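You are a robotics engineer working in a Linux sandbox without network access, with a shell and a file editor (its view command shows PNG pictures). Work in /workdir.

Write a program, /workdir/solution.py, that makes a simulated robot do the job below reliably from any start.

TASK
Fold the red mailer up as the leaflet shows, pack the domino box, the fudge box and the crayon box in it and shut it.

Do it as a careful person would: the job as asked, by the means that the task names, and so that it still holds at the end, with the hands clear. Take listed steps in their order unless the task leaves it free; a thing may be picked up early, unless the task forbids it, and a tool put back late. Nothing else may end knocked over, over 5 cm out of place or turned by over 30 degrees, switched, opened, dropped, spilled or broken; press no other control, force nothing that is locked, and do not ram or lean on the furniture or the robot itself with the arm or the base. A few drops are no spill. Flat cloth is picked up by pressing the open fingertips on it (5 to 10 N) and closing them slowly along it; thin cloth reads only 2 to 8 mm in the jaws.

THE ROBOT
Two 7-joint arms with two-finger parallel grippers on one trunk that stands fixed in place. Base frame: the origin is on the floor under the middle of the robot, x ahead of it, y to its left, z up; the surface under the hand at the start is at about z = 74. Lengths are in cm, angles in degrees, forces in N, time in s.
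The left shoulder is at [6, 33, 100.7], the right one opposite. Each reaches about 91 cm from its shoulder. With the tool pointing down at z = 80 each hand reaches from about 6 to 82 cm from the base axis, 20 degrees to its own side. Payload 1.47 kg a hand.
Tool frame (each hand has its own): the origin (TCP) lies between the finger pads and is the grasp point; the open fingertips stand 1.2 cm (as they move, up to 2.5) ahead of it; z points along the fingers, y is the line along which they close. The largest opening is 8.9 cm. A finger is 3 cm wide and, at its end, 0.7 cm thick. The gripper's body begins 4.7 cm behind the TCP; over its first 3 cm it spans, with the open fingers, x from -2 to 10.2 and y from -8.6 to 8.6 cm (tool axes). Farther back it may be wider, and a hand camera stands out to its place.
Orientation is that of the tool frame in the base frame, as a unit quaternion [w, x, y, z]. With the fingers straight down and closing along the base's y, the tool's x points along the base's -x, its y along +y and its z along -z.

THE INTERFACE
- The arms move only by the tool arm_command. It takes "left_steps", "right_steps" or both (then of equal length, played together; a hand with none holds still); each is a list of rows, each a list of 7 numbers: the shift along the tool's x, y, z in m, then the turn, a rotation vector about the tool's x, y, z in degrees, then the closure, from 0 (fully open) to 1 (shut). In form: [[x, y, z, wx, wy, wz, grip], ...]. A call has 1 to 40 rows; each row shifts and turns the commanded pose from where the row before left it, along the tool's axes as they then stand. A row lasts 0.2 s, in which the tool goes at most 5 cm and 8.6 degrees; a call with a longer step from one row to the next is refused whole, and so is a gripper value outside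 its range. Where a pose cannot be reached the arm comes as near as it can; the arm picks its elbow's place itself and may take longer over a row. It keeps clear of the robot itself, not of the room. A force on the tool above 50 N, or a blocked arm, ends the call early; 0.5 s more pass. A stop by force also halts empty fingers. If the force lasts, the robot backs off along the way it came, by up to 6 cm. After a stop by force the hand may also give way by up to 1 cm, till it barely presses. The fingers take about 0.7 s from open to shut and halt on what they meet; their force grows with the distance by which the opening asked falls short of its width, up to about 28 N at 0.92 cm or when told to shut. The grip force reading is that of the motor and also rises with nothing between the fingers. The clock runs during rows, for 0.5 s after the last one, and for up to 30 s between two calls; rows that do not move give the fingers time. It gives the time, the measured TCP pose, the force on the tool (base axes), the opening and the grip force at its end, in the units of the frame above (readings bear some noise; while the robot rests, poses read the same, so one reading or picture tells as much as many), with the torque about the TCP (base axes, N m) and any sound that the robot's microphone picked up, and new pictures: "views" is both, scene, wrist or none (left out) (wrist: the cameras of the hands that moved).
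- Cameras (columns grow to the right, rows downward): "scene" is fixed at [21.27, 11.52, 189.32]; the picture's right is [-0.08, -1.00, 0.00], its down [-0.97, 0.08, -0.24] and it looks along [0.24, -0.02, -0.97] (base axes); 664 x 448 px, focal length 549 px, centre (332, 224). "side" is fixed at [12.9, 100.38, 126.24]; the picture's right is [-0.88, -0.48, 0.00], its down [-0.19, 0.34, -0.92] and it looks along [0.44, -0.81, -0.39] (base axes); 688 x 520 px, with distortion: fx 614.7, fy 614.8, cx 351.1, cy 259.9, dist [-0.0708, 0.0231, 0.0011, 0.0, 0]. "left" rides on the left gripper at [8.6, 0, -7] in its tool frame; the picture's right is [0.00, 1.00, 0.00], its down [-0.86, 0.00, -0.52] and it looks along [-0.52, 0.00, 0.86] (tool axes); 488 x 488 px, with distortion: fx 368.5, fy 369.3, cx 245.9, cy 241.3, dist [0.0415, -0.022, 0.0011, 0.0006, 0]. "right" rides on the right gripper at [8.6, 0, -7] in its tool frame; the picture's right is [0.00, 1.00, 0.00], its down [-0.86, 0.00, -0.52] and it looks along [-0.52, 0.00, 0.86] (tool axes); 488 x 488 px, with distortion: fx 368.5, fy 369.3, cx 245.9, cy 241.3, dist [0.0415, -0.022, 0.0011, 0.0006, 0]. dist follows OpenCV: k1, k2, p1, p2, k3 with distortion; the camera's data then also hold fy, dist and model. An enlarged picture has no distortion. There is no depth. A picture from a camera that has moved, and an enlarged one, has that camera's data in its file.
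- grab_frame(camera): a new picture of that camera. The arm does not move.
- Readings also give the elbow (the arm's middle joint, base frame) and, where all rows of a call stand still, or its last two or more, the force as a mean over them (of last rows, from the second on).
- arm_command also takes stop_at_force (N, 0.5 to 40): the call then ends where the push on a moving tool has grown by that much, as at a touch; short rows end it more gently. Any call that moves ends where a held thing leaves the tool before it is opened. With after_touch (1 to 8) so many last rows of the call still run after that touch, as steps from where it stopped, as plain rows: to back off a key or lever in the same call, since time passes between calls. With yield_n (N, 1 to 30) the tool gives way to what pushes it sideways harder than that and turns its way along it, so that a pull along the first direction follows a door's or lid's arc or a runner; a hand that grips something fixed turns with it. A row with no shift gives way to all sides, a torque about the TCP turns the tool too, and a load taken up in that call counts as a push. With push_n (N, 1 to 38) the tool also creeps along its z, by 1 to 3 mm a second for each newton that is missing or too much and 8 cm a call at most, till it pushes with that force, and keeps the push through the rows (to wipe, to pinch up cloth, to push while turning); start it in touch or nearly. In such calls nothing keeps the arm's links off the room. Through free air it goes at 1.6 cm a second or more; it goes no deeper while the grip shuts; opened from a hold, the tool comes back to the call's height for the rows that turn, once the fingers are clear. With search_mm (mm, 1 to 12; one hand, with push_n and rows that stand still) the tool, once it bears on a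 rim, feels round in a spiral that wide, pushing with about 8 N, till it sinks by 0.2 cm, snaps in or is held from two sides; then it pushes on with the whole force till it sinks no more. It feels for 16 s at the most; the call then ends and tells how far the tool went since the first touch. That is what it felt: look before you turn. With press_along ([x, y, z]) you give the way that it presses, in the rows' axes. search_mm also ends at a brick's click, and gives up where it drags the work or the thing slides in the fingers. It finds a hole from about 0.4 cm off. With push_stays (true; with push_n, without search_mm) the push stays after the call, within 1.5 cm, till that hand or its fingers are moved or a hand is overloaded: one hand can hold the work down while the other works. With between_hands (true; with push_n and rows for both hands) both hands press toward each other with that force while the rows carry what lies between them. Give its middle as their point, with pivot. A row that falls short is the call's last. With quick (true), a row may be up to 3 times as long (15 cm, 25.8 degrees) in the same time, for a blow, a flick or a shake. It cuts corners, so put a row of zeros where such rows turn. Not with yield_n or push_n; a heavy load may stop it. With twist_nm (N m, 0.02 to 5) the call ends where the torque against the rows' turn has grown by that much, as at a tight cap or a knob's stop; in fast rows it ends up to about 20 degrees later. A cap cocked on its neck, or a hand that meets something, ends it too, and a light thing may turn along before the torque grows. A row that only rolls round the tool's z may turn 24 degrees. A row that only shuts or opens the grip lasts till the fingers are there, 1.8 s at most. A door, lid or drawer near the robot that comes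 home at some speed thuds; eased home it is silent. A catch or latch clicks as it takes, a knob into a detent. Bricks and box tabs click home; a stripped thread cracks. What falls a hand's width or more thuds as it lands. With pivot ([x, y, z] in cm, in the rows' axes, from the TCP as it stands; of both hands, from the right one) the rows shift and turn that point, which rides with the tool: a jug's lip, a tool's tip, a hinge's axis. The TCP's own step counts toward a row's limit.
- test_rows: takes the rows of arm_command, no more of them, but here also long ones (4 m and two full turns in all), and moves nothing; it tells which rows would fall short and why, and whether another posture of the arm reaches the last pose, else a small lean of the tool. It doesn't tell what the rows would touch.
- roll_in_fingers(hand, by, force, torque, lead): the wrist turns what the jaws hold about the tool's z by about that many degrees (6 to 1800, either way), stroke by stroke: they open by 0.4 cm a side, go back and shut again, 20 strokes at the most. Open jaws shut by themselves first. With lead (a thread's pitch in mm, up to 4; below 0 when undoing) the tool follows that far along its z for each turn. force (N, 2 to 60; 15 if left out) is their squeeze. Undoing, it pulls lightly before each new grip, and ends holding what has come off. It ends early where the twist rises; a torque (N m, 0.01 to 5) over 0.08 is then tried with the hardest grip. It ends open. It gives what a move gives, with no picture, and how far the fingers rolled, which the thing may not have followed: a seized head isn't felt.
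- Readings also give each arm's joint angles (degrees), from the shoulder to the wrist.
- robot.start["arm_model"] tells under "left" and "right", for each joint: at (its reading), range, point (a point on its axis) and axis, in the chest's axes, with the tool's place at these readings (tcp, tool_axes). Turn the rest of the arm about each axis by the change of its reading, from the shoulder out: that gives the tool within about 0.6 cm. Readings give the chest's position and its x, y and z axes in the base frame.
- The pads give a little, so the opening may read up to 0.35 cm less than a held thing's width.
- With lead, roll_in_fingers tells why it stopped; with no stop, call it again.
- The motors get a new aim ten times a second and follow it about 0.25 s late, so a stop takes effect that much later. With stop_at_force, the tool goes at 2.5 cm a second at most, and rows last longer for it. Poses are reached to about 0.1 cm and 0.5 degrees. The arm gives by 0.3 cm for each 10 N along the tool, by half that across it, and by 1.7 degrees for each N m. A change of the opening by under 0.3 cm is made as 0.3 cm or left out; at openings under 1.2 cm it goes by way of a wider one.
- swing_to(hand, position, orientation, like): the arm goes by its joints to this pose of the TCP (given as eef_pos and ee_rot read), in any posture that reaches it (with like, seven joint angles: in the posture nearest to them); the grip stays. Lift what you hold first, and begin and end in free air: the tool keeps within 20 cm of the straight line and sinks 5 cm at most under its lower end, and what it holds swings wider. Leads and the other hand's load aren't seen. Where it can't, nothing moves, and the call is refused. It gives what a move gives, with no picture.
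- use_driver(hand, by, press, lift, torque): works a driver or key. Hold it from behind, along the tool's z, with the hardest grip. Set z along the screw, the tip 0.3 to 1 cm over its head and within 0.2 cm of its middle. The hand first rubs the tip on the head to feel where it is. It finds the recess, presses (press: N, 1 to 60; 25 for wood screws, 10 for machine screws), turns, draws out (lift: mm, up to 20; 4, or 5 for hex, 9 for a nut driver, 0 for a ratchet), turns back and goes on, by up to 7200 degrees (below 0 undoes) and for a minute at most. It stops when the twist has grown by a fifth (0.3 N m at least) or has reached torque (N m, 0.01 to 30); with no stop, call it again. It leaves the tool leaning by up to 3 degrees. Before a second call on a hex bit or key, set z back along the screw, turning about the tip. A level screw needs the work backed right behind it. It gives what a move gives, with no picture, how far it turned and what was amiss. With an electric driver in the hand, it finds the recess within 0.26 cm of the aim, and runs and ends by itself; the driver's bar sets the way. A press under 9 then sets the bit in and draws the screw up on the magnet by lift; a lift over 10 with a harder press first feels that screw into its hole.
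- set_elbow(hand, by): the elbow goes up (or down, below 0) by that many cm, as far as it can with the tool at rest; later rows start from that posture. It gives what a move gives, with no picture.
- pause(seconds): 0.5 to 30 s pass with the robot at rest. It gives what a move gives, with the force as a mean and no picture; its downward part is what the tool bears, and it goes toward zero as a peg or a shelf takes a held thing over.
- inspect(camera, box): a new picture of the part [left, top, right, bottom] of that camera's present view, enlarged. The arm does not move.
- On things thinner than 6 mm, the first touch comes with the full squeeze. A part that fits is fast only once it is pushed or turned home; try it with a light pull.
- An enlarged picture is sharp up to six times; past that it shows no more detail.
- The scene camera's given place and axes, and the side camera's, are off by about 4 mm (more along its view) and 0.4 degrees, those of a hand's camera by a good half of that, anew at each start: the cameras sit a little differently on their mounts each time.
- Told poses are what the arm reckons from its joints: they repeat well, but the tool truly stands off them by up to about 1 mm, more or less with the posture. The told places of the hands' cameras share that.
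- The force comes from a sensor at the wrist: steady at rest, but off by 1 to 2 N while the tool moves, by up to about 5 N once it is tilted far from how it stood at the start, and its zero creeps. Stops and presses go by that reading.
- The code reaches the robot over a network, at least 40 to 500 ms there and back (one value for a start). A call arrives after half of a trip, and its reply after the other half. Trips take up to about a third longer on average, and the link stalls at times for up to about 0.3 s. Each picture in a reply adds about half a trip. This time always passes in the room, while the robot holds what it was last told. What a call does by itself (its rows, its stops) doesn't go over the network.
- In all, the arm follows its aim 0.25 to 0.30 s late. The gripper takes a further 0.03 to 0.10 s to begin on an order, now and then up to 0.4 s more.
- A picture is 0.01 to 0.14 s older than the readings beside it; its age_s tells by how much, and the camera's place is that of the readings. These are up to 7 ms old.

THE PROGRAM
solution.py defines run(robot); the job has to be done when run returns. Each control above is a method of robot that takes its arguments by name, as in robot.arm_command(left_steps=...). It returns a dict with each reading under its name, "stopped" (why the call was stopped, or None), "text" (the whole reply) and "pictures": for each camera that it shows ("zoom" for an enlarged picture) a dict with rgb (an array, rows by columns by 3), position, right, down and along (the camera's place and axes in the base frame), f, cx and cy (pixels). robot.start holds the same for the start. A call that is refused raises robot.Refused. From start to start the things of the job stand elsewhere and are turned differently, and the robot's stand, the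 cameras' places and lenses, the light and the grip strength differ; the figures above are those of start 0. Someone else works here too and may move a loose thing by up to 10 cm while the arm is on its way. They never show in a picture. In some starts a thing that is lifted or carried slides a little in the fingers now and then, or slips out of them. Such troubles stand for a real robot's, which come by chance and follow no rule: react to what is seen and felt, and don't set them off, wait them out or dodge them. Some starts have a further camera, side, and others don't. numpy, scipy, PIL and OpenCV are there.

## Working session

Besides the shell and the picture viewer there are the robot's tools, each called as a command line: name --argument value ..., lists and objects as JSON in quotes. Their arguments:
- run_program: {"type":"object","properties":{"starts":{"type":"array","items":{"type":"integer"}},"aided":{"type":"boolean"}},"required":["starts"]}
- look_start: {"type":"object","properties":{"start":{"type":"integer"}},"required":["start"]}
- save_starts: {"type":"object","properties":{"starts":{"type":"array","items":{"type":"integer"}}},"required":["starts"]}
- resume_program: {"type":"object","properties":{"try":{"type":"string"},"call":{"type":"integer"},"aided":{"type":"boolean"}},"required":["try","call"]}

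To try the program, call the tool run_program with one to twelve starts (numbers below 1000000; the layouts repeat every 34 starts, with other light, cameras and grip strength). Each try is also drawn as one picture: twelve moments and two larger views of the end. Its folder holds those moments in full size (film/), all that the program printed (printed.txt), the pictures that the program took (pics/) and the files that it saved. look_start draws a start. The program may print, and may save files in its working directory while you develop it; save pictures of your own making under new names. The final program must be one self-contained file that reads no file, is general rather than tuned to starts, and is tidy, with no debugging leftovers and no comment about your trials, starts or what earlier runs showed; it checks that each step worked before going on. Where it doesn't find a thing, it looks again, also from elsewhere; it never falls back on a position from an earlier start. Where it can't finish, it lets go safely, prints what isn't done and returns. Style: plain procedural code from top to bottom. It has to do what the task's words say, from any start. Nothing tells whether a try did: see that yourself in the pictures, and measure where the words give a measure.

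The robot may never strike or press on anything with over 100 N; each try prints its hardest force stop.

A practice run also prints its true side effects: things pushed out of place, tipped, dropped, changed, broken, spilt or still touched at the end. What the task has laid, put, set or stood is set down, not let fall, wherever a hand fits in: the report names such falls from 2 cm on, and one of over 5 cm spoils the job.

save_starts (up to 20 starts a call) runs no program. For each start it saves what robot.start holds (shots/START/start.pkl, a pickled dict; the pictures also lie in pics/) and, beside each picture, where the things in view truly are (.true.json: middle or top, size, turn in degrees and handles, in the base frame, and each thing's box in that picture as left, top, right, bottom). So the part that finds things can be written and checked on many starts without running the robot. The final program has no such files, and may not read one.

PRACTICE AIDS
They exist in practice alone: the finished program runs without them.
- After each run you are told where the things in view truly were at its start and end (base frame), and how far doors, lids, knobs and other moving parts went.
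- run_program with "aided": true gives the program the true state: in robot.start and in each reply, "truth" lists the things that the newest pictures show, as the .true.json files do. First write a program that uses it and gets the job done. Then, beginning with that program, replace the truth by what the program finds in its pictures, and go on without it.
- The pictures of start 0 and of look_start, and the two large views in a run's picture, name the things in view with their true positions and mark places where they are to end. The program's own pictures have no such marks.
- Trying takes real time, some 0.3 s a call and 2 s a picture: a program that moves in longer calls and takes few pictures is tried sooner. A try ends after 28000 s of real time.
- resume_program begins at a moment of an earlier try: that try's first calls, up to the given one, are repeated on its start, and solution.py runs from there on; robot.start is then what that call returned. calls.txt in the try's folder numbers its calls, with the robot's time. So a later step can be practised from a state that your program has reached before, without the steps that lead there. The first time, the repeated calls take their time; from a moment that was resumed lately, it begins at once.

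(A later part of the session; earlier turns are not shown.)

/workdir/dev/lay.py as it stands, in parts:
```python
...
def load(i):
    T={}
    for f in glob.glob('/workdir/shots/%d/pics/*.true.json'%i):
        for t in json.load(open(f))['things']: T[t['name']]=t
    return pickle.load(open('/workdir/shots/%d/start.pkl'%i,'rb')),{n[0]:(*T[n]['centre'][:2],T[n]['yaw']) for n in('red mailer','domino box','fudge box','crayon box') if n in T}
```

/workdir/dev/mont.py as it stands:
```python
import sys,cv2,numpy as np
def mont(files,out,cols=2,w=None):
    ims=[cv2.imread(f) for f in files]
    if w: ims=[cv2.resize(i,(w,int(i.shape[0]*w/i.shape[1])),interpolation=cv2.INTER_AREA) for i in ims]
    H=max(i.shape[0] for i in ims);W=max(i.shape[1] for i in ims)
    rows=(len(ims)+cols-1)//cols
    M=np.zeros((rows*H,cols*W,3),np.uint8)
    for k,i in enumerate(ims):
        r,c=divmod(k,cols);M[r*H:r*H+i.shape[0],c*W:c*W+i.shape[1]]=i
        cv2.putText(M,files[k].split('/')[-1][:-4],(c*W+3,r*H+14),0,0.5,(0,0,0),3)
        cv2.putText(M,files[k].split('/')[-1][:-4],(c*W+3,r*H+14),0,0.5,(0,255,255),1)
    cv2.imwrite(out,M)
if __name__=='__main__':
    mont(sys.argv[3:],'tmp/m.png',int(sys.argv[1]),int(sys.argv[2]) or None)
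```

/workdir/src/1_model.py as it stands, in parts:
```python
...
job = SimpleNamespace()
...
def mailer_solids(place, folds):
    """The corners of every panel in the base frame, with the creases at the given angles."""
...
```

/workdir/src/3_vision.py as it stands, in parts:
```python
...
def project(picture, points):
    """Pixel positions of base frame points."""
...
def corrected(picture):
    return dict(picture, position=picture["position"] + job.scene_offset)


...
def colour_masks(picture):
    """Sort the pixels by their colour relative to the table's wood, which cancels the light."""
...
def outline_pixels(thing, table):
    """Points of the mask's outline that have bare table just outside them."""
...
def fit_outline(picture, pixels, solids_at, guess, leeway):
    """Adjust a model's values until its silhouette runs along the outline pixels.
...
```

```bash
cd /workdir && cut -c1-170 runs/042*/log.txt | tr -s ' ' | grep -v 'park:' | head -230
```

```text
0 ===== lay_blank_ready
4 fit [ 46.2 8.3 -212. ] len150 sh0.98 err[0.19, 1.51] -1.0
4 fit [ 59.2 -18.2 39.6] len21 sh1.00 
4 fit [ 38.3 -32.2 -0.7] len33 sh1.00 
4 fit [ 61.1 33.3 136.3] len16 sh0.65 
4 boxes c[ 59.2 -18.2 39.6]err[-1.2 -1. 0.6] d[ 38.3 -32.2 -0.7]err[-1.2 -1. -0.7] f[ 61.1 33.3 136.3]err[-0.8 -1.4 -0.7] 
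4 route edge 23.9 [ 46.2 8.3 -212. 46.1 8.2 -212. 38.5 4. -90. 33.9 0. -90. ] work [ 47. 0. -90.]
5 put_aside:709>pick_up:657 |r[ 0. -0.1 11.3] g8.6 F[ 0 -1 0] 
6 fit [ 39.7 -31.1 -0.4] len35 sh1.00 
6 boxes d[ 39.7 -31.1 -0.4]err[ 0.2 0.1 -0.4] 
7 put_aside:709>pick_up:663 |r[ 0. -0. 6.4] g8.6 F[ 0 -1 0] 
8 put_aside:709>pick_up:664 |r[ 0. -0. 1.5] g8.6 F[0 0 0] 
9 put_aside:709>pick_up:665 |r[ 0. -0. 0.6] g5.2 F[0 0 1] 
10 put_aside:711>set_down:676 |r[-0. -0. 3.] g5.2 F[ 0 0 -1] 
11 put_aside:711>set_down:677 |r[-0.1 -0. 3. ] g5.2 F[0 0 0] 
12 put_aside:711>set_down:679 |r[-0. 0. 0.6] g5.2 F[0 0 0] 
13 set_down:680>let_go:330 |r[-0. -0. 0.9] g6.7 F[0 0 0] 
14 set_down:680>let_go:331 |r[-0. -0. 10.] g6.7 F[0 0 0] 
20 fit [ 46.2 8.3 -212. ] len150 sh0.98 err[0.2, 1.5] -1.0
20 fit [ 59.2 -18.2 39.9] len21 sh1.00 
20 fit [ 48.7 -41.3 89.8] len33 sh1.00 
20 fit [ 60.8 33.2 133.9] len16 sh0.67 
20 boxes c[ 59.2 -18.2 39.9]err[-1.2 -1. 0.9] d[ 48.7 -41.3 89.8]err[-1.3 -1.1 -0.2] f[ 60.8 33.2 133.9]err[-1.1 -1.5 -3.1] 
20 route edge 23.8 [ 46.2 8.3 -212. 46.1 8.2 -212. 38.5 4. -90. 33.9 0. -90. ] work [ 47. 0. -90.]
21 put_aside:709>pick_up:657 |l[-0.1 0. 11.5] g8.6 F[0 0 0] 
22 fit [ 61.7 34.8 137.8] len30 sh1.00 
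22 boxes f[ 61.7 34.8 137.8]err[-0.2 0.1 0.8] 
23 put_aside:709>pick_up:663 |l[0.1 0.1 6.6] g8.6 F[0 0 0] 
24 put_aside:709>pick_up:664 |l[0. 0. 1.6] g8.6 F[0 0 0] 
25 put_aside:709>pick_up:665 |l[0. 0. 0.6] g4.4 F[0 0 1] 
26 put_aside:711>set_down:676 |l[ 0. -0. 3.] g4.4 F[ 0 0 -1] 
27 put_aside:711>set_down:677 |l[0. 0. 3.] g4.4 F[0 0 0] 
28 put_aside:711>set_down:679 |l[-0. 0.1 0.6] g4.4 F[0 0 0] stopped in row 7 (left hand): the force on the tool changed by as much as was asked; the commanded pose n
29 set_down:680>let_go:330 |l[-0. 0.1 0.9] g5.9 F[0 0 0] 
30 set_down:680>let_go:331 |l[ 0.1 -0. 9.8] g5.9 F[0 0 0] 
36 fit [ 46.2 8.3 -212. ] len150 sh0.98 err[0.19, 1.51] -1.0
36 fit [ 59.2 -18.2 39.7] len21 sh1.00 
36 fit [ 48.7 -41.3 89.7] len33 sh1.00 
36 fit [49.6 38.6 -1. ] len29 sh0.98 
36 boxes c[ 59.2 -18.2 39.7]err[-1.2 -1. 0.7] d[ 48.7 -41.3 89.7]err[-1.3 -1.1 -0.3] f[49.6 38.6 -1. ]err[-0.6 -1.4 -1. ] 
36 route edge 23.9 [ 46.2 8.3 -212. 46.1 8.2 -212. 38.5 4. -90. 33.9 0. -90. ] work [ 47. 0. -90.]
37 put_aside:709>pick_up:657 |r[-0.1 -0.1 11.5] g8.6 F[0 0 0] 
38 fit [ 60.5 -17. 39. ] len27 sh0.75 
38 boxes c[ 60.5 -17. 39. ]err[0.1 0.2 0. ] 
39 put_aside:709>pick_up:663 |r[-0. 0. 6.5] g8.6 F[0 0 0] 
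40 put_aside:709>pick_up:664 |r[ 0. -0.1 1.5] g8.6 F[0 0 0] 
41 put_aside:709>pick_up:665 |r[ 0. -0. 0.5] g3.8 F[0 0 0] 
42 pick_up:668>let_go:330 |r[ 0. -0. 1.5] g8.5 F[0 0 0] 
43 pick_up:668>let_go:331 |r[-0. -0.1 10.4] g8.5 F[0 0 0] 
49 fit [ 46.2 8.3 -212. ] len150 sh0.98 err[0.2, 1.5] -1.0
49 fit [ 59.2 -27.5 50.3] len23 sh1.00 
49 fit [ 48.7 -41.3 89.7] len33 sh1.00 
49 fit [49.6 38.8 -0.6] len20 sh0.67 
49 boxes c[ 59.2 -27.5 50.3]err[-1.3 -1. -0.7] d[ 48.7 -41.3 89.7]err[-1.3 -1.1 -0.3] f[49.6 38.8 -0.6]err[-0.6 -1.2 -0.6] 
49 route edge 23.9 [ 46.2 8.3 -212. 46.1 8.2 -212. 38.5 4. -90. 33.9 0. -90. ] work [ 47. 0. -90.]
50 put_aside:709>pick_up:657 |r[-0.1 0. 11.5] g8.5 F[0 0 0] 
51 fit [ 60.5 -26.3 50.2] len21 sh0.74 
51 boxes c[ 60.5 -26.3 50.2]err[ 0. 0.2 -0.8] 
52 put_aside:709>pick_up:663 |r[-0. 0. 6.5] g8.5 F[0 0 1] 
53 put_aside:709>pick_up:664 |r[0. 0. 1.4] g8.5 F[0 0 0] 
54 put_aside:709>pick_up:665 |r[0. 0. 0.6] g4.9 F[0 0 1] 
55 put_aside:711>set_down:676 |r[ 0. -0. 3.1] g4.9 F[0 0 0] 
56 put_aside:711>set_down:677 |r[-0. 0.1 3. ] g4.9 F[0 0 0] 
57 put_aside:711>set_down:679 |r[0. 0. 0.6] g4.9 F[0 0 1] 
58 set_down:680>let_go:330 |r[0. 0. 1.] g6.5 F[0 0 0] 
59 set_down:680>let_go:331 |r[-0. 0.1 10. ] g6.5 F[0 0 1] 
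65 fit [ 46.2 8.3 -212. ] len150 sh0.98 err[0.19, 1.51] -1.0
65 fit [ 57.6 -41.1 90.6] len28 sh1.00 
65 fit [ 48.7 -41.3 89.7] len33 sh1.00 
65 fit [49.6 38.6 -1. ] len29 sh0.98 
65 boxes c[ 57.6 -41.1 90.6]err[-1.4 -0.9 0.6] d[ 48.7 -41.3 89.7]err[-1.3 -1.1 -0.3] f[49.6 38.6 -1. ]err[-0.6 -1.4 -1. ] 
65 route edge 23.9 [ 46.2 8.3 -212. 46.1 8.2 -212. 38.5 4. -90. 33.9 0. -90. ] work [ 47. 0. -90.]
66 lay_blank_re:803>slide_blank:774 |l[15.4 8.9 6. ] g0.0 F[0 0 0] M[0.2 1.5] 1 t0 
67 lay_blank_re:803>slide_blank:774 |r[15.4 -8.9 6. ] g0.0 F[0 0 0] M[0.2 1.5] 1 t0 
68 fit [ 46.2 8.3 -212. ] len122 sh0.98 err[0.17, 1.47] -0.5
69 lay_blank_re:803>slide_blank:778 |l[15.3 8.9 0.1] g0.0 F[0 0 0] |r[15.4 -8.9 -0. ] g0.0 F[0 0 0] M[0.2 1.5] 1 t0 
70 lay_blank_re:803>slide_blank:779 |l[13.6 7. 0. ] g0.0 F[4 2 3] |r[13.6 -7. 0. ] g0.0 F[ 3 -2 1] M[-0.1 0.6] 2 t0 
71 lay_blank_re:803>slide_blank:780 |l[13.4 7. 0.1] g0.0 F[1 2 5] |r[13.4 -6.9 0. ] g0.0 F[0 0 1] 
72 lay_blank_re:803>slide_blank:786 |l[14.3 7.9 0.3] g0.0 F[0 0 0] |r[14.3 -8. 0.3] g0.0 F[0 0 1] 
73 lay_blank_re:803>slide_blank:787 |l[15.4 8.9 6. ] g0.0 F[0 0 0] |r[15.4 -8.9 6. ] g0.0 F[0 0 1] 
79 fit [ 42.2 7.9 -177.4] len143 sh0.98 err[1.05, 1.13] -0.4
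79 fit [ 57.6 -41.1 90.9] len28 sh1.00 
79 fit [ 48.7 -41.3 89.7] len33 sh1.00 
79 fit [49.6 38.8 -0.6] len19 sh0.65 
79 boxes c[ 57.6 -41.1 90.9]err[-1.4 -0.9 0.9] d[ 48.7 -41.3 89.7]err[-1.3 -1.1 -0.3] f[49.6 38.8 -0.6]err[-0.6 -1.2 -0.6] 
79 route edge 23.8 [ 42.2 7.9 -177.4 42.8 8. -177.4 38. 3. -90. 33.9 0. -90. ] work [ 47. 0. -90.]
80 lay_blank_re:803>slide_blank:774 |l[15.4 -9. 6. ] g0.0 F[0 0 0] M[-1. -1.1] 0 t0 
81 lay_blank_re:803>slide_blank:774 |r[15.5 8.8 6. ] g0.0 F[0 0 0] M[-1. -1.1] 0 t0 
82 fit [ 42.1 7.9 -177.3] len103 sh0.98 err[1.12, 1.12] -0.4
83 lay_blank_re:803>slide_blank:778 |l[15.5 -8.9 0. ] g0.0 F[0 0 0] |r[15.4 8.9 -0. ] g0.0 F[0 0 1] M[-1. -1.1] 0 t0 
84 lay_blank_re:803>slide_blank:779 |l[13.4 -6.9 0.1] g0.0 F[0 0 0] |r[13.4 6.9 -0. ] g0.0 F[0 0 1] M[-0. -0.2] 0 t0 
86 lay_blank_re:803>slide_blank:780 |l[13.3 -6.8 0.1] g0.0 F[0 0 0] J[ 22 -7 23 166 8 21 38] |r[13.5 7. 0.2] g0.0 F[-1 2 6] M[0.2 0.4] -1 t0 
87 fit [ 33.2 -1.3 -91.7] len82 sh1.00 err[1.09, -1.06] -0.3
88 lay_blank_re:803>slide_blank:784 |l[13.3 -6.8 0.1] g0.0 F[0 0 0] |r[13.5 6.7 0.2] g0.0 F[ 0 -4 8] M[0.3 0.1] -1 t0 
89 lay_blank_re:803>slide_blank:786 |l[14.3 -7.8 0.3] g0.0 F[0 0 0] J[ 23 -10 22 168 10 22 35] |r[14.4 7.8 0.3] g0.0 F[0 0 0] M[0.9 0.6] -0 t0 
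90 lay_blank_re:803>slide_blank:787 |l[15.3 -8.8 6.1] g0.0 F[0 0 0] J[ 26 -28 19 168 14 39 32] |r[15.5 8.8 6. ] g0.0 F[0 1 0] M[0.9 0.6] -0 t0 
90 CK 1 t 196.8
90 ===== raise_front
91 raise_front:844 |l[ 3.4 -10.7 6.7] g6.0 F[0 0 0] M[0.9 0.6] -0 t0 
92 raise_front:845>hold_down:818 |r[ 3.1 -1.2 3.6] g0.0 F[0 0 1] M[0.9 0.6] -0 t0 
93 raise_front:845>hold_down:818 SW |r[ 3. -1. 3.7] g0.0 F[0 0 0] M[0.9 0.6] -0 t0 
94 raise_front:845>hold_down:819 |r[ 3. -1. 0.5] g0.0 F[ 4 -5 20] M[0.9 0.6] -0 t0 
95 raise_front:846 |l[ 3.4 -9. 0.5] g6.0 F[0 0 0] M[0.9 0.6] -0 t0 
96 raise_front:847 |l[ 3.3 -5.5 6.7] g6.1 F[ 1 -4 0] M[0.8 0.9] -1 t0 F54
97 raise_front:848 |l[ 3.3 -5.6 2.2] g0.3 F[1 5 3] M[0.8 0.8] -1 t0 F59
98 raise_front:849>pinch:824 |l[ 3.3 -5.6 2.2] g0.3 F[1 5 3] M[0.8 0.8] -1 t0 
99 raise_front:849>pinch:825 |l[ 3.3 -5.6 2.2] g0.3 F[-1 4 1] M[0.8 0.8] -1 t0 
100 raise_front:850 |r[ 3.1 -1. 2.5] g0.0 F[0 0 0] M[0.7 0.6] -0 t0 
101 raise_front:851 |l[ 3.4 -5.9 2.2] g0.3 F[ 0 -1 4] |r[ 3.1 -1. 2.5] g0.0 F[0 0 0] M[0.6 0.5] 0 t0 
102 fit [ 47. -0.6 -90.4] len94 sh0.91 err[-0.03, -0.46] -0.4
102 CK 2 t 225.9
102 ===== raise_back
103 raise_back:864>hold_down:818 |r[4. 7. 3.9] g0.0 F[0 0 0] M[0. 0.5] 0 t0 
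104 raise_back:864>hold_down:819 |r[4. 7.1 0.7] g0.0 F[ 1 -3 7] M[0. 0.5] 0 t0 
106 raise_back:865 |l[ 3.5 -3.8 7.4] g0.3 F[1 1 1] M[0.4 1.2] 1 t28 F53 B27
107 raise_back:866 |r[21.9 15. 10. ] g0.0 F[0 0 0] M[0.5 1.1] 0 t28 
108 raise_back:867 |l[ 3.4 -5.9 2.2] g0.3 F[0 0 6] M[0.5 0.6] 0 t0 F59 B21
109 raise_back:868 |l[ 3.3 -5. 2.5] g0.3 F[-2 1 8] M[0.6 0.4] 0 t0 F85
110 fit [ 46.9 -1. -90.3 17.5] len111 sh1.00 err[-0.08, -0.46] -0.3
111 raise_back:873>hold_down:818 |r[15.1 0. 3.6] g0.0 F[0 0 0] M[0.1 0.5] 0 t0 
112 raise_back:873>hold_down:819 |r[15.1 0.1 0.5] g0.0 F[ 1 -5 15] M[0.1 0.5] 0 t0 
113 raise_back:874 |l[ 3.8 -5.1 2.5] g0.3 F[ 8 0 11] M[0.2 0.5] 0 t0 F80
114 raise_back:875>let_go:330 |l[ 3.8 -5.2 2.4] g2.5 F[1 0 0] M[0.2 0.5] 0 t0 F68
115 raise_back:875>let_go:331 |l[ 3.4 -6.9 10.9] g2.5 F[0 0 0] M[0.2 0.5] 0 t0 
116 raise_back:875>let_go:331 SW |l[ 3.4 -7.1 10.9] g2.5 F[0 0 0] M[0.2 0.5] 0 t0 
117 raise_back:876 |l[16. 26.5 9.8] g0.0 F[ 1 -3 3] M[0.2 0.5] 0 t0 
118 raise_back:876 SW |l[16. 26.4 9.8] g0.0 F[ 0 -3 1] M[0.2 0.5] 0 t0 
119 raise_back:877 |l[ 3.6 25.4 1.7] g0.0 F[2 1 0] M[0.2 0.6] 0 t1 B19
121 raise_back:878 |l[ 3.5 -9.8 13.6] g0.0 F[0 1 1] M[0.2 0.6] 0 t0 L11 T2
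122 raise_back:879 |l[ 3.5 20.9 12.8] g0.0 F[0 0 0] M[0.2 0.6] 0 t0 B66 L1
123 raise_back:880 |l[20.1 -0.1 18.1] g6.0 F[0 0 0] M[0.2 0.6] 0 t0 
124 fit [ 47.1 -0.9 -90.5 67.8 69.9] len131 sh1.00 err[-0.31, -0.4] -0.5
124 CK 3 t 296.8
124 ===== stand_walls
125 stand_walls:909 |l[ 2.2 -6.6 5. ] g6.0 F[0 0 0] M[0.3 0.4] 0 t0 
126 stand_walls:910 |l[ 2.3 -5.5 5. ] g1.4 F[0 0 0] M[0.3 0.4] 0 t0 F79
127 stand_walls:911>pinch:824 |l[ 2.3 -5.1 5.1] g0.3 F[-1 3 0] M[0.2 0.3] 0 t0 F87
128 stand_walls:911>pinch:825 |l[ 2.3 -5.1 5.1] g0.3 F[0 1 6] M[0.2 0.3] 0 t0 
129 stand_walls:912 |r[15.2 -0.1 8. ] g0.0 F[1 0 0] M[0.3 0.2] 0 t0 
130 fit [ 46.9 -0.9 -90.6 67. ] len108 sh1.00 err[-0.26, -0.35] -0.3
131 stand_walls:915>fold_ears:891 |r[12.8 -7.8 4. ] g0.0 F[0 0 0] M[0.3 0.4] 0 t0 
132 stand_walls:915>fold_ears:892 |r[ 5.7 -3.5 4. ] g0.0 F[ 3 5 -2] M[0.3 0.2] -1 t0 rfe172
133 stand_walls:915>fold_ears:893 |r[12. -2. 4.] g0.0 F[0 0 0] M[0.4 0.1] -1 t0 B64 rfe91
134 stand_walls:915>fold_ears:899 |r[17. 8.7 4. ] g0.0 F[0 0 0] M[0.3 0.2] -0 t0 
135 stand_walls:915>fold_ears:900 |r[4.3 4. 2. ] g0.0 F[ 1 -1 0] M[0.3 0.1] -0 t0 B57 rbe166
136 stand_walls:915>fold_ears:901 |r[13.2 2. 4. ] g0.0 F[0 0 0] M[0.3 0.2] -0 t0 rbe86
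137 stand_walls:915>fold_ears:902 |r[20.1 -0.1 9.9] g0.0 F[0 0 0] M[0.3 0.2] -0 t0 
138 fit [ 46.7 -0.9 -91.1 58.7] len119 sh1.00 err[-0.26, -0.42] -0.0
139 stand_walls:921 |r[ 8.1 -1.6 9.3] g4.0 F[1 0 0] M[0.3 0.4] 0 t0 
140 stand_walls:923 |r[8.1 2. 3.3] g4.0 F[0 1 0] M[0.3 0.4] 0 t0 
141 stand_walls:924 |r[8.1 2. 3.2] g1.3 F[1 0 0] M[0.3 0.4] 0 t0 
142 stand_walls:925>pinch:824 |r[8.1 2. 3.3] g0.3 F[2 1 0] M[0.3 0.4] 0 t0 rbe92
143 stand_walls:925>pinch:825 |r[8.1 2. 3.3] g0.3 F[2 1 0] M[0.3 0.4] 0 t0 
144 stand_walls:926 |r[7.8 1.1 2.6] g0.4 F[ 2 2 24] M[0.3 0.4] 0 t0 B70 rfe97 rbe97
145 stand_walls:927 |r[7.7 0.8 2. ] g0.4 F[ 4 5 31] M[0.3 0.4] 0 t0 F88 B78
146 fit [ 46.7 -1. -91.1 80. ] len89 sh1.00 err[-0.2, -0.42] -0.1
147 stand_walls:933 |r[7.7 0.7 1.7] g0.4 F[ 5 5 31] M[0.2 0.4] 0 t0 B81
148 fit [ 46.7 -1. -91.2 83.1] len86 sh0.99 err[-0.18, -0.42] -0.1
149 stand_walls:933 |r[7.8 0.6 1.5] g0.4 F[ 6 6 31] M[0.2 0.3] 0 t0 B85 rbe95
150 fit [ 46.7 -1. -91.1 86.7] len85 sh0.98 err[-0.2, -0.34] -0.1
151 stand_walls:935 |r[8.1 0.5 1.4] g0.3 F[ 5 -2 6] M[0.2 0.3] 0 t0 B86 rfe92 rbe92
152 stand_walls:936>let_go:330 |l[ 2.5 -4.8 5.1] g3.0 F[0 0 0] M[-0.1 0.5] 0 t0 
153 stand_walls:936>let_go:331 |l[ 8.7 -5.3 11.1] g3.0 F[0 0 0] M[-0.1 0.5] 0 t0 
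154 fit [ 46.8 -0.7 -91.6 87.9] len82 sh0.98 err[-0.18, -0.38] -0.6
155 stand_walls:938>fold_ears:891 |l[12.9 -7.9 4.1] g0.0 F[0 0 0] M[0.2 0.3] 1 t0 rfe90 rbe90
156 stand_walls:938>fold_ears:892 |l[ 5.6 -3.8 4.1] g0.0 F[1 2 1] M[ 0.2 -0. ] 3 t0 lfe172
157 stand_walls:938>fold_ears:893 |l[12. -2.1 4. ] g0.0 F[0 0 0] M[0.1 0.1] 2 t0 lfe90
158 stand_walls:938>fold_ears:899 |l[17.1 8.6 3.9] g0.0 F[0 0 0] M[0.1 0.2] 1 t0 
159 stand_walls:938>fold_ears:900 |l[4.8 3.7 3. ] g0.0 F[-1 -2 0] M[0.2 0.5] -0 t0 lbe163
160 stand_walls:938>fold_ears:901 |l[13.2 2. 4. ] g0.0 F[0 0 0] M[0.1 0.3] 1 t0 lbe84
161 stand_walls:938>fold_ears:902 |l[20.2 -0. 10. ] g0.0 F[0 0 0] M[0.1 0.3] 1 t0 
161 CK 4 t 390.4
161 ===== close_left_side
162 close_left_s:1002 |l[28.2 -2. 18. ] g0.0 F[0 0 0] J[ -45 -27 39 145 48 57 -170] M[0.1 0.3] 1 t0 
163 close_left_s:1002 SW |l[28. -2. 18.] g0.0 F[0 0 0] J[ -42 -26 37 145 47 55 -168] M[0.1 0.3] 1 t0 
164 close_left_s:1003>start_side_c:950 |r[ 2.4 0.5 12.7] g0.3 F[0 1 1] M[-2.5 0.3] 1 t44 
165 close_left_s:1003>start_side_c:951 |r[8.2 0.6 1.3] g0.3 F[ 1 -1 3] M[0.2 0.5] 1 t0 
166 fit [ 46.9 -0.7 -91.7 18. ] len119 sh0.98 err[-0.16, -0.44] -0.7
167 close_left_s:1004>close_side:974 |l[27. 0.4 2.4] g0.0 F[0 0 0] M[0.2 0.4] 1 t0 
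168 close_left_s:1004>close_side:975 |l[11.9 0.3 12.6] g4.5 F[0 0 0] M[0.3 0.4] 0 t0 lO84 lT7 lI6
169 close_left_s:1004>close_side:976 |l[6.9 0.3 8. ] g5.5 F[0 0 2] M[0.3 0.4] 1 t0 F90 lbe90 lO90 lT82 lI11
170 close_left_s:1004>close_side:979 |l[7. 0.8 2.6] g3.8 F[-1 -1 1] M[0.2 0.4] 0 t0 lT99 lI57
171 close_left_s:1004>close_side:983 |l[7. 0.8 1.6] g3.7 F[-1 0 2] J[ -97 -26 135 133 28 20 -165] M[0.2 0.4] 0 t0 lI60
172 close_left_s:1004>close_side:984 |l[6.9 0.8 1.3] g3.7 F[ 2 -7 21] M[0.2 0.4] 0 t0 
173 close_left_s:1004>close_side:985 |l[7.7 0.7 3.6] g2.1 F[-5 0 0] M[-0.2 0.3] 0 t0 lT91 lI74
174 close_left_s:1004>close_side:986 |l[7.8 0.8 3.7] g1.9 F[-2 0 2] M[-0.2 0.4] -0 t0 lT84 lI83
175 close_left_s:1004>close_side:987 |l[7.8 0.8 3.7] g1.8 F[-3 0 2] M[-0.2 0.4] -0 t0 
176 close_left_s:1004>close_side:988 |l[7.7 1. 3.4] g1.8 F[ 5 -14 42] M[-0.1 0.4] -0 t0 lT80 lI88
177 close_left_s:1004>close_side:989 |l[7.9 0.9 3.4] g1.6 F[-2 1 2] M[-0.1 0.4] -0 t0 lT76 lI96
178 close_left_s:1004>close_side:990 |l[8. 0.8 3.3] g3.0 F[0 0 0] M[-0. 0.3] 1 t0 
179 close_left_s:1004>close_side:983 |l[7. 0.9 1.7] g3.8 F[0 0 1] M[-0. 0.3] 1 t0 
180 close_left_s:1004>close_side:984 |l[6.9 0.8 1.5] g3.8 F[ 4 -8 23] M[-0. 0.3] 1 t0 
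181 close_left_s:1004>close_side:985 |l[7.8 0.8 3.6] g1.7 F[-3 1 0] M[-0. 0.2] 1 t0 lI94
182 close_left_s:1004>close_side:986 |l[8. 0.9 3.6] g1.0 F[1 0 2] M[-0. 0.3] 1 t0 lT70 lI110
183 close_left_s:1004>close_side:987 |l[8. 0.8 3.6] g1.0 F[1 0 4] M[0.1 0.3] 1 t0 
184 close_left_s:1004>close_side:988 |l[7.9 1.1 2.4] g1.0 F[ 4 -2 19] M[0.1 0.3] 1 t0 lT82 lI98 heard: click
185 close_left_s:1004>close_side:989 |l[7.9 1. 2.4] g1.0 F[-1 3 3] M[0.1 0.2] 1 t0 
186 close_left_s:1004>close_side:990 |l[8. 0.8 2.4] g3.0 F[0 0 0] M[0.2 0.2] 1 t0 
187 close_side:993>let_go:330 |l[8. 0.9 2.4] g3.0 F[0 0 0] M[0.2 0.2] 1 t0 
188 close_side:993>let_go:331 |l[ 8. -1.2 11.1] g3.0 F[0 0 0] M[0.2 0.3] 1 t0 
189 close_left_s:1004>close_side:994 |l[7.6 0. 8.4] g0.0 F[0 0 0] M[0.2 0.3] 1 t0 
190 close_left_s:1004>close_side:995 |l[7.5 0.1 7.9] g0.0 F[ 3 -6 17] M[0.2 0.3] 1 t0 lT94 lI85
191 close_left_s:1004>close_side:996 |l[ 7.6 0. 10. ] g0.0 F[0 0 0] M[0.2 0.3] 1 t0 
191 CK 5 t 452.7
191 ===== close_right_side
192 fit [ 46.6 -0.7 -90.9] len63 sh0.86 err[-0.15, -0.62] 0.1
193 close_right_:1010 |l[7.9 0.4 9.9] g4.0 F[0 0 0] M[0.2 0.6] -0 t0 
194 close_right_:1011 |l[8. 0.3 3.5] g4.0 F[0 0 1] M[0.2 0.5] -0 t0 
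195 close_right_:1012>pinch:824 |l[7.9 0.4 3.5] g1.0 F[-1 0 1] M[0.1 0.5] -0 t0 
196 close_right_:1012>pinch:825 |l[7.9 0.5 3.5] g1.0 F[ 1 -4 8] M[0.1 0.6] -0 t0 
197 close_right_:1013>let_go:330 |r[8.2 0.6 1.2] g3.0 F[0 1 0] M[0.1 0.7] 0 t0 rbe86
198 close_right_:1013>let_go:331 |r[ 8. -1.6 9.9] g3.0 F[0 1 1] M[0.1 0.7] -0 t0 B88
199 close_right_:1014 |r[28.2 -2. 17.9] g0.0 F[0 1 0] M[0.1 0.8] -0 t0 
200 close_right_:1014 SW |r[28. -2.1 18. ] g0.0 F[0 1 1] M[0.1 0.8] -0 t0 
201 close_right_:1015>start_side_c:950 |l[ 0.8 0.5 14. ] g1.0 F[0 0 1] M[2.5 0.7] -0 t44 
202 close_right_:1015>start_side_c:951 |l[8. 0.5 3.5] g1.0 F[0 1 6] M[0. 0.7] -0 t0 
203 close_right_:1016 |l[8. 0.5 3.5] g1.8 F[0 0 0] M[0. 0.7] -0 t0 lT93
204 close_right_:1017 |l[8. 0.5 3.5] g1.8 F[0 0 0] M[0. 0.7] -0 t0 
205 close_right_:1018>pinch:824 |l[8. 0.5 3.5] g1.0 F[0 0 0] M[0. 0.7] -0 t0 lI87
206 close_right_:1018>pinch:825 |l[8. 0.5 3.5] g1.0 F[ 1 -2 7] M[0. 0.7] -0 t0 
207 fit [ 46.7 -0.6 -90.1 13.7] len72 sh0.75 err[-0.18, -0.56] 0.9
208 close_right_:1019>close_side:974 |r[27. 0.3 2.4] g0.0 F[0 1 1] M[0.2 0.7] -1 t0 
209 close_right_:1019>close_side:975 |r[11.9 0.3 12.6] g4.5 F[1 2 0] M[0.2 0.7] -1 t0 rT7 rI6
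210 close_right_:1019>close_side:976 |r[6.8 0.3 8. ] g5.5 F[0 1 2] M[0.2 0.7] -1 t0 rbe90 rO90 rT81 rI12
211 close_right_:1019>close_side:979 |r[7. 0.8 2.6] g3.7 F[-1 1 1] M[0.3 0.7] -1 t0 rT99 rI52
212 close_right_:1019>close_side:983 |r[7. 0.8 1.7] g3.7 F[-1 1 1] M[0.3 0.7] -1 t0 rI56
213 close_right_:1019>close_side:984 |r[6.9 0.8 1.3] g3.8 F[ 4 -3 20] M[0.3 0.7] -1 t0 
214 close_right_:1019>close_side:985 |r[7.8 0.8 3.6] g2.0 F[-3 2 0] M[0.4 0.7] -0 t1 rT88 rI79
215 close_right_:1019>close_side:986 |r[7.9 0.7 3.6] g1.9 F[-1 2 2] M[0.4 0.7] -0 t1 rT83 rI85
216 close_right_:1019>close_side:987 |r[7.9 0.7 3.6] g1.9 F[0 2 2] M[0.4 0.7] -0 t1 
```

```bash
cd /workdir && cut -c1-170 runs/042*/log.txt | tr -s ' ' | grep -v 'park:' | tail -n +231 | sed 's/close_right_:1019>//'; ls runs/042*/pics | tail -5; python3 dev/mont.py 3 520 $(ls runs/042*/pics/*.png | tail -4 | head -3)
```

```text
217 close_side:988 |r[7.9 0.9 3. ] g1.8 F[ 9 -8 38] M[0.3 0.7] 0 t0 rT77 rI92
218 close_side:989 |r[8.1 0.9 3. ] g1.6 F[2 3 4] M[0.3 0.7] -0 t0 rT73 rI100
219 close_side:990 |r[8.2 0.8 3. ] g3.0 F[0 1 0] M[0.2 0.7] -0 t0 rT80
220 close_side:983 |r[7. 0.8 1.7] g3.8 F[0 1 0] M[0.2 0.7] -0 t0 heard: click
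221 close_side:984 |r[6.8 0.7 1.3] g3.8 F[ 7 -5 24] M[0.2 0.7] -1 t0 rT94 rI85
222 close_side:985 |r[8. 0.8 3.6] g1.4 F[1 0 0] M[0.1 0.7] -1 t0 
223 close_side:986 |r[8.2 0.9 3.6] g1.0 F[3 2 1] M[0.1 0.7] -1 t0 
224 close_side:987 |r[8.2 0.9 3.6] g1.0 F[3 1 1] M[0.1 0.7] -0 t0 
225 close_side:988 |r[8.1 1.2 2.4] g1.0 F[ 8 -1 19] M[0.1 0.7] -0 t0 
226 close_side:989 |r[8.1 1. 2.4] g1.0 F[2 3 0] M[0.1 0.7] -1 t0 
227 close_side:990 |r[8. 0.9 2.5] g3.0 F[0 1 0] M[0.1 0.7] -1 t0 
228 close_side:993>let_go:330 |r[8. 0.9 2.5] g3.0 F[0 1 0] M[0.2 0.7] -1 t0 
229 close_side:993>let_go:331 |r[ 8.1 -1.3 11.1] g3.0 F[0 1 0] M[0.2 0.7] -1 t0 
230 close_side:994 |r[7.6 0.1 8.5] g0.0 F[0 1 1] M[0.2 0.7] -1 t0 
231 close_side:995 |r[7.5 0.1 7.7] g0.0 F[ 1 -2 10] M[0.2 0.7] -1 t0 
232 close_side:996 |r[ 7.6 0.1 10. ] g0.0 F[0 1 0] M[0.2 0.7] -1 t0 
232 CK 6 t 529.8
232 ===== fold_wings
233 fold_wings:1043>fold_wing:1031 |r[22. 0.1 14.1] g5.0 F[0 1 0] M[0.2 0.7] -1 t0 B89
234 fit [ 46.3 -0.6 -90.9] len31 sh0.46 err[-0.23, -1.12] 0.1
235 fit [ 46.3 -0.6 -91. ] len30 sh0.45 err[-0.23, -1.13] 0.0
235 FAIL the mailer isn't as it should be
236 withdraw:1201>let_go:330 |l[7.8 0.5 3.5] g2.4 F[0 0 0] M[0.2 0.7] -1 t0 
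237 withdraw:1201>let_go:331 |l[ 7.9 -1.7 12. ] g2.4 F[0 0 1] M[0.2 0.7] -1 t0 
238 withdraw:1201>let_go:331 SW |l[ 7.9 -1.9 11.9] g2.4 F[0 0 1] M[0.2 0.7] -1 t0 
241 withdraw:1201>let_go:330 |r[22.3 0.1 14.3] g6.5 F[0 1 1] M[0.2 0.7] -1 t0 
242 withdraw:1201>let_go:331 |r[28.5 0.1 20.6] g6.5 F[0 1 0] M[0.2 0.7] -1 t0 
246_zoom.png
275_zoom.json
275_zoom.png
276_zoom.json
276_zoom.png
```

View /workdir/tmp/m.png

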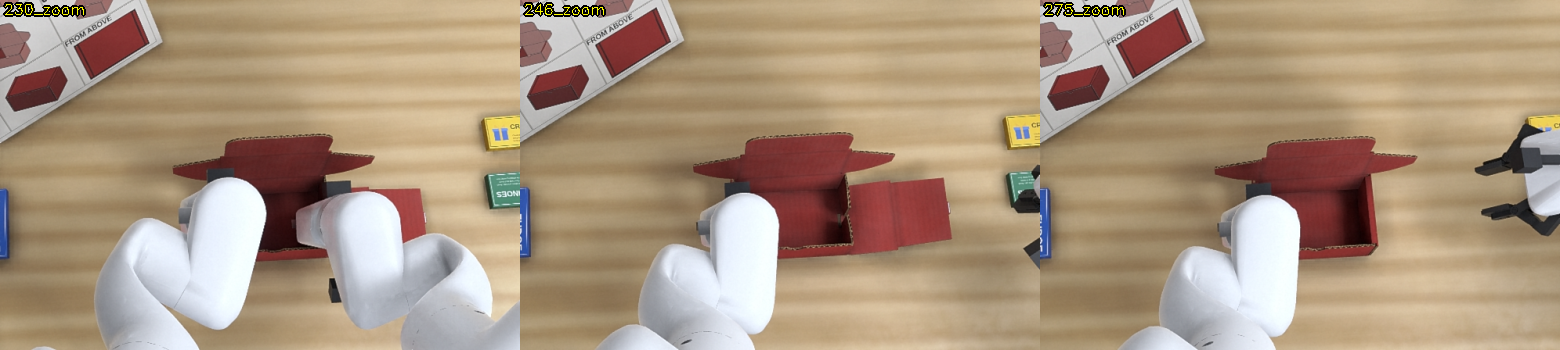

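```bash
cd /workdir && cat > dev/off.py <<'E'
import sys,json,glob,pickle
for f in sorted(glob.glob('/workdir/src/[1-9]_*.py')): exec(open(f).read())
np.set_printoptions(precision=2,suppress=True,linewidth=200)
def pic(run,n):
    f=sorted(glob.glob('/workdir/runs/%03d*/pics/*.png'%run))[n] if n<0 else glob.glob('/workdir/runs/%03d*/pics/%03d_*.png'%(run,n))[0]
    p=json.load(open(f[:-3]+'json'));p['rgb']=cv2.imread(f)[:,:,::-1].copy();p['position']=np.array(p['position']);return p
def ck(run,n): vars(job).update(pickle.load(open(glob.glob('/workdir/runs/%03d*/ck_%d.pkl'%(run,n))[0],'rb'))[0])
def show(p,place=None,folds=None,w=760):
    m=colour_masks(p);im=p['rgb'][:,:,::-1].copy();im[~m['table']&~m['red']]=im[~m['table']&~m['red']]*.5+[100,0,0]
    if place is not None:
        for s in mailer_solids(place,folds): cv2.polylines(im,[np.int32(project(p,s[:len(s)//2]).round())],True,(255,255,255),1)
    for x,y in outline_pixels(m['red'],m['table']): cv2.circle(im,(int(x),int(y)),1,(0,255,0),-1)
    return cv2.resize(im,(w,int(im.shape[0]*w/im.shape[1])))
def save(ims,cols=2):
    H=max(i.shape[0] for i in ims);ims=[np.pad(i,((0,H-len(i)),(0,0),(0,0))) for i in ims];ims+=[ims[0]*0]*(-len(ims)%cols)
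    cv2.imwrite('/workdir/tmp/m.png',np.vstack([np.hstack(ims[i:i+cols]) for i in range(0,len(ims),cols)]))
E
python3 - <<'E'
exec(open('dev/off.py').read())
ck(42,6);p=corrected(pic(42,275));print({k:v for k,v in p.items() if k!='rgb'},p['rgb'].shape,job.folds)
import builtins
for c in((),('back',),('back','lid'),('back','front')):
    m=colour_masks(p)
    print(fit_outline(p,outline_pixels(m['red'],m['table']),lambda t:mailer_solids(t[:3],{**job.folds,**dict(zip(c,t[3:]))}),[*job.place,*(job.folds.get(n,0) for n in c)],np.array([1,1,4]+[20]*len(c),float)))
save([show(p,job.place,job.folds,1100)],1)
E
```

```text
{'position': array([ 21.93,  12.79, 189.32]), 'right': [-0.0784, -0.9969, 0.0], 'down': [-0.9668, 0.076, -0.244], 'along': [0.2433, -0.0191, -0.9698], 'f': 1017.1, 'cx': 245.9, 'cy': 262.9, 'age_s': 0.032} (448, 664, 3) {'front': 88, 'back': np.float64(87.94537358973831), 'right front ear': 88, 'right back ear': 87, 'left front ear': 88, 'left back ear': 87, 'left outer': 90, 'left top': 90, 'left inner': 90, 'right outer': 90, 'right top': 90, 'right inner': 90}
(array([ 46.28,  -0.55, -90.92]), np.float64(30.662012747949394), np.float64(0.4607329842931937))
(array([ 47.12,  -0.55, -90.93,  90.93]), np.float64(66.2020729785271), np.float64(0.9947643979057592))
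(array([ 47.1 ,  -0.56, -91.09,  89.72,   1.73]), np.float64(66.55050494157199), np.float64(1.0))
(array([ 47.12,  -0.55, -90.93,  90.93,  85.04]), np.float64(66.2020729785271), np.float64(0.9947643979057592))
```

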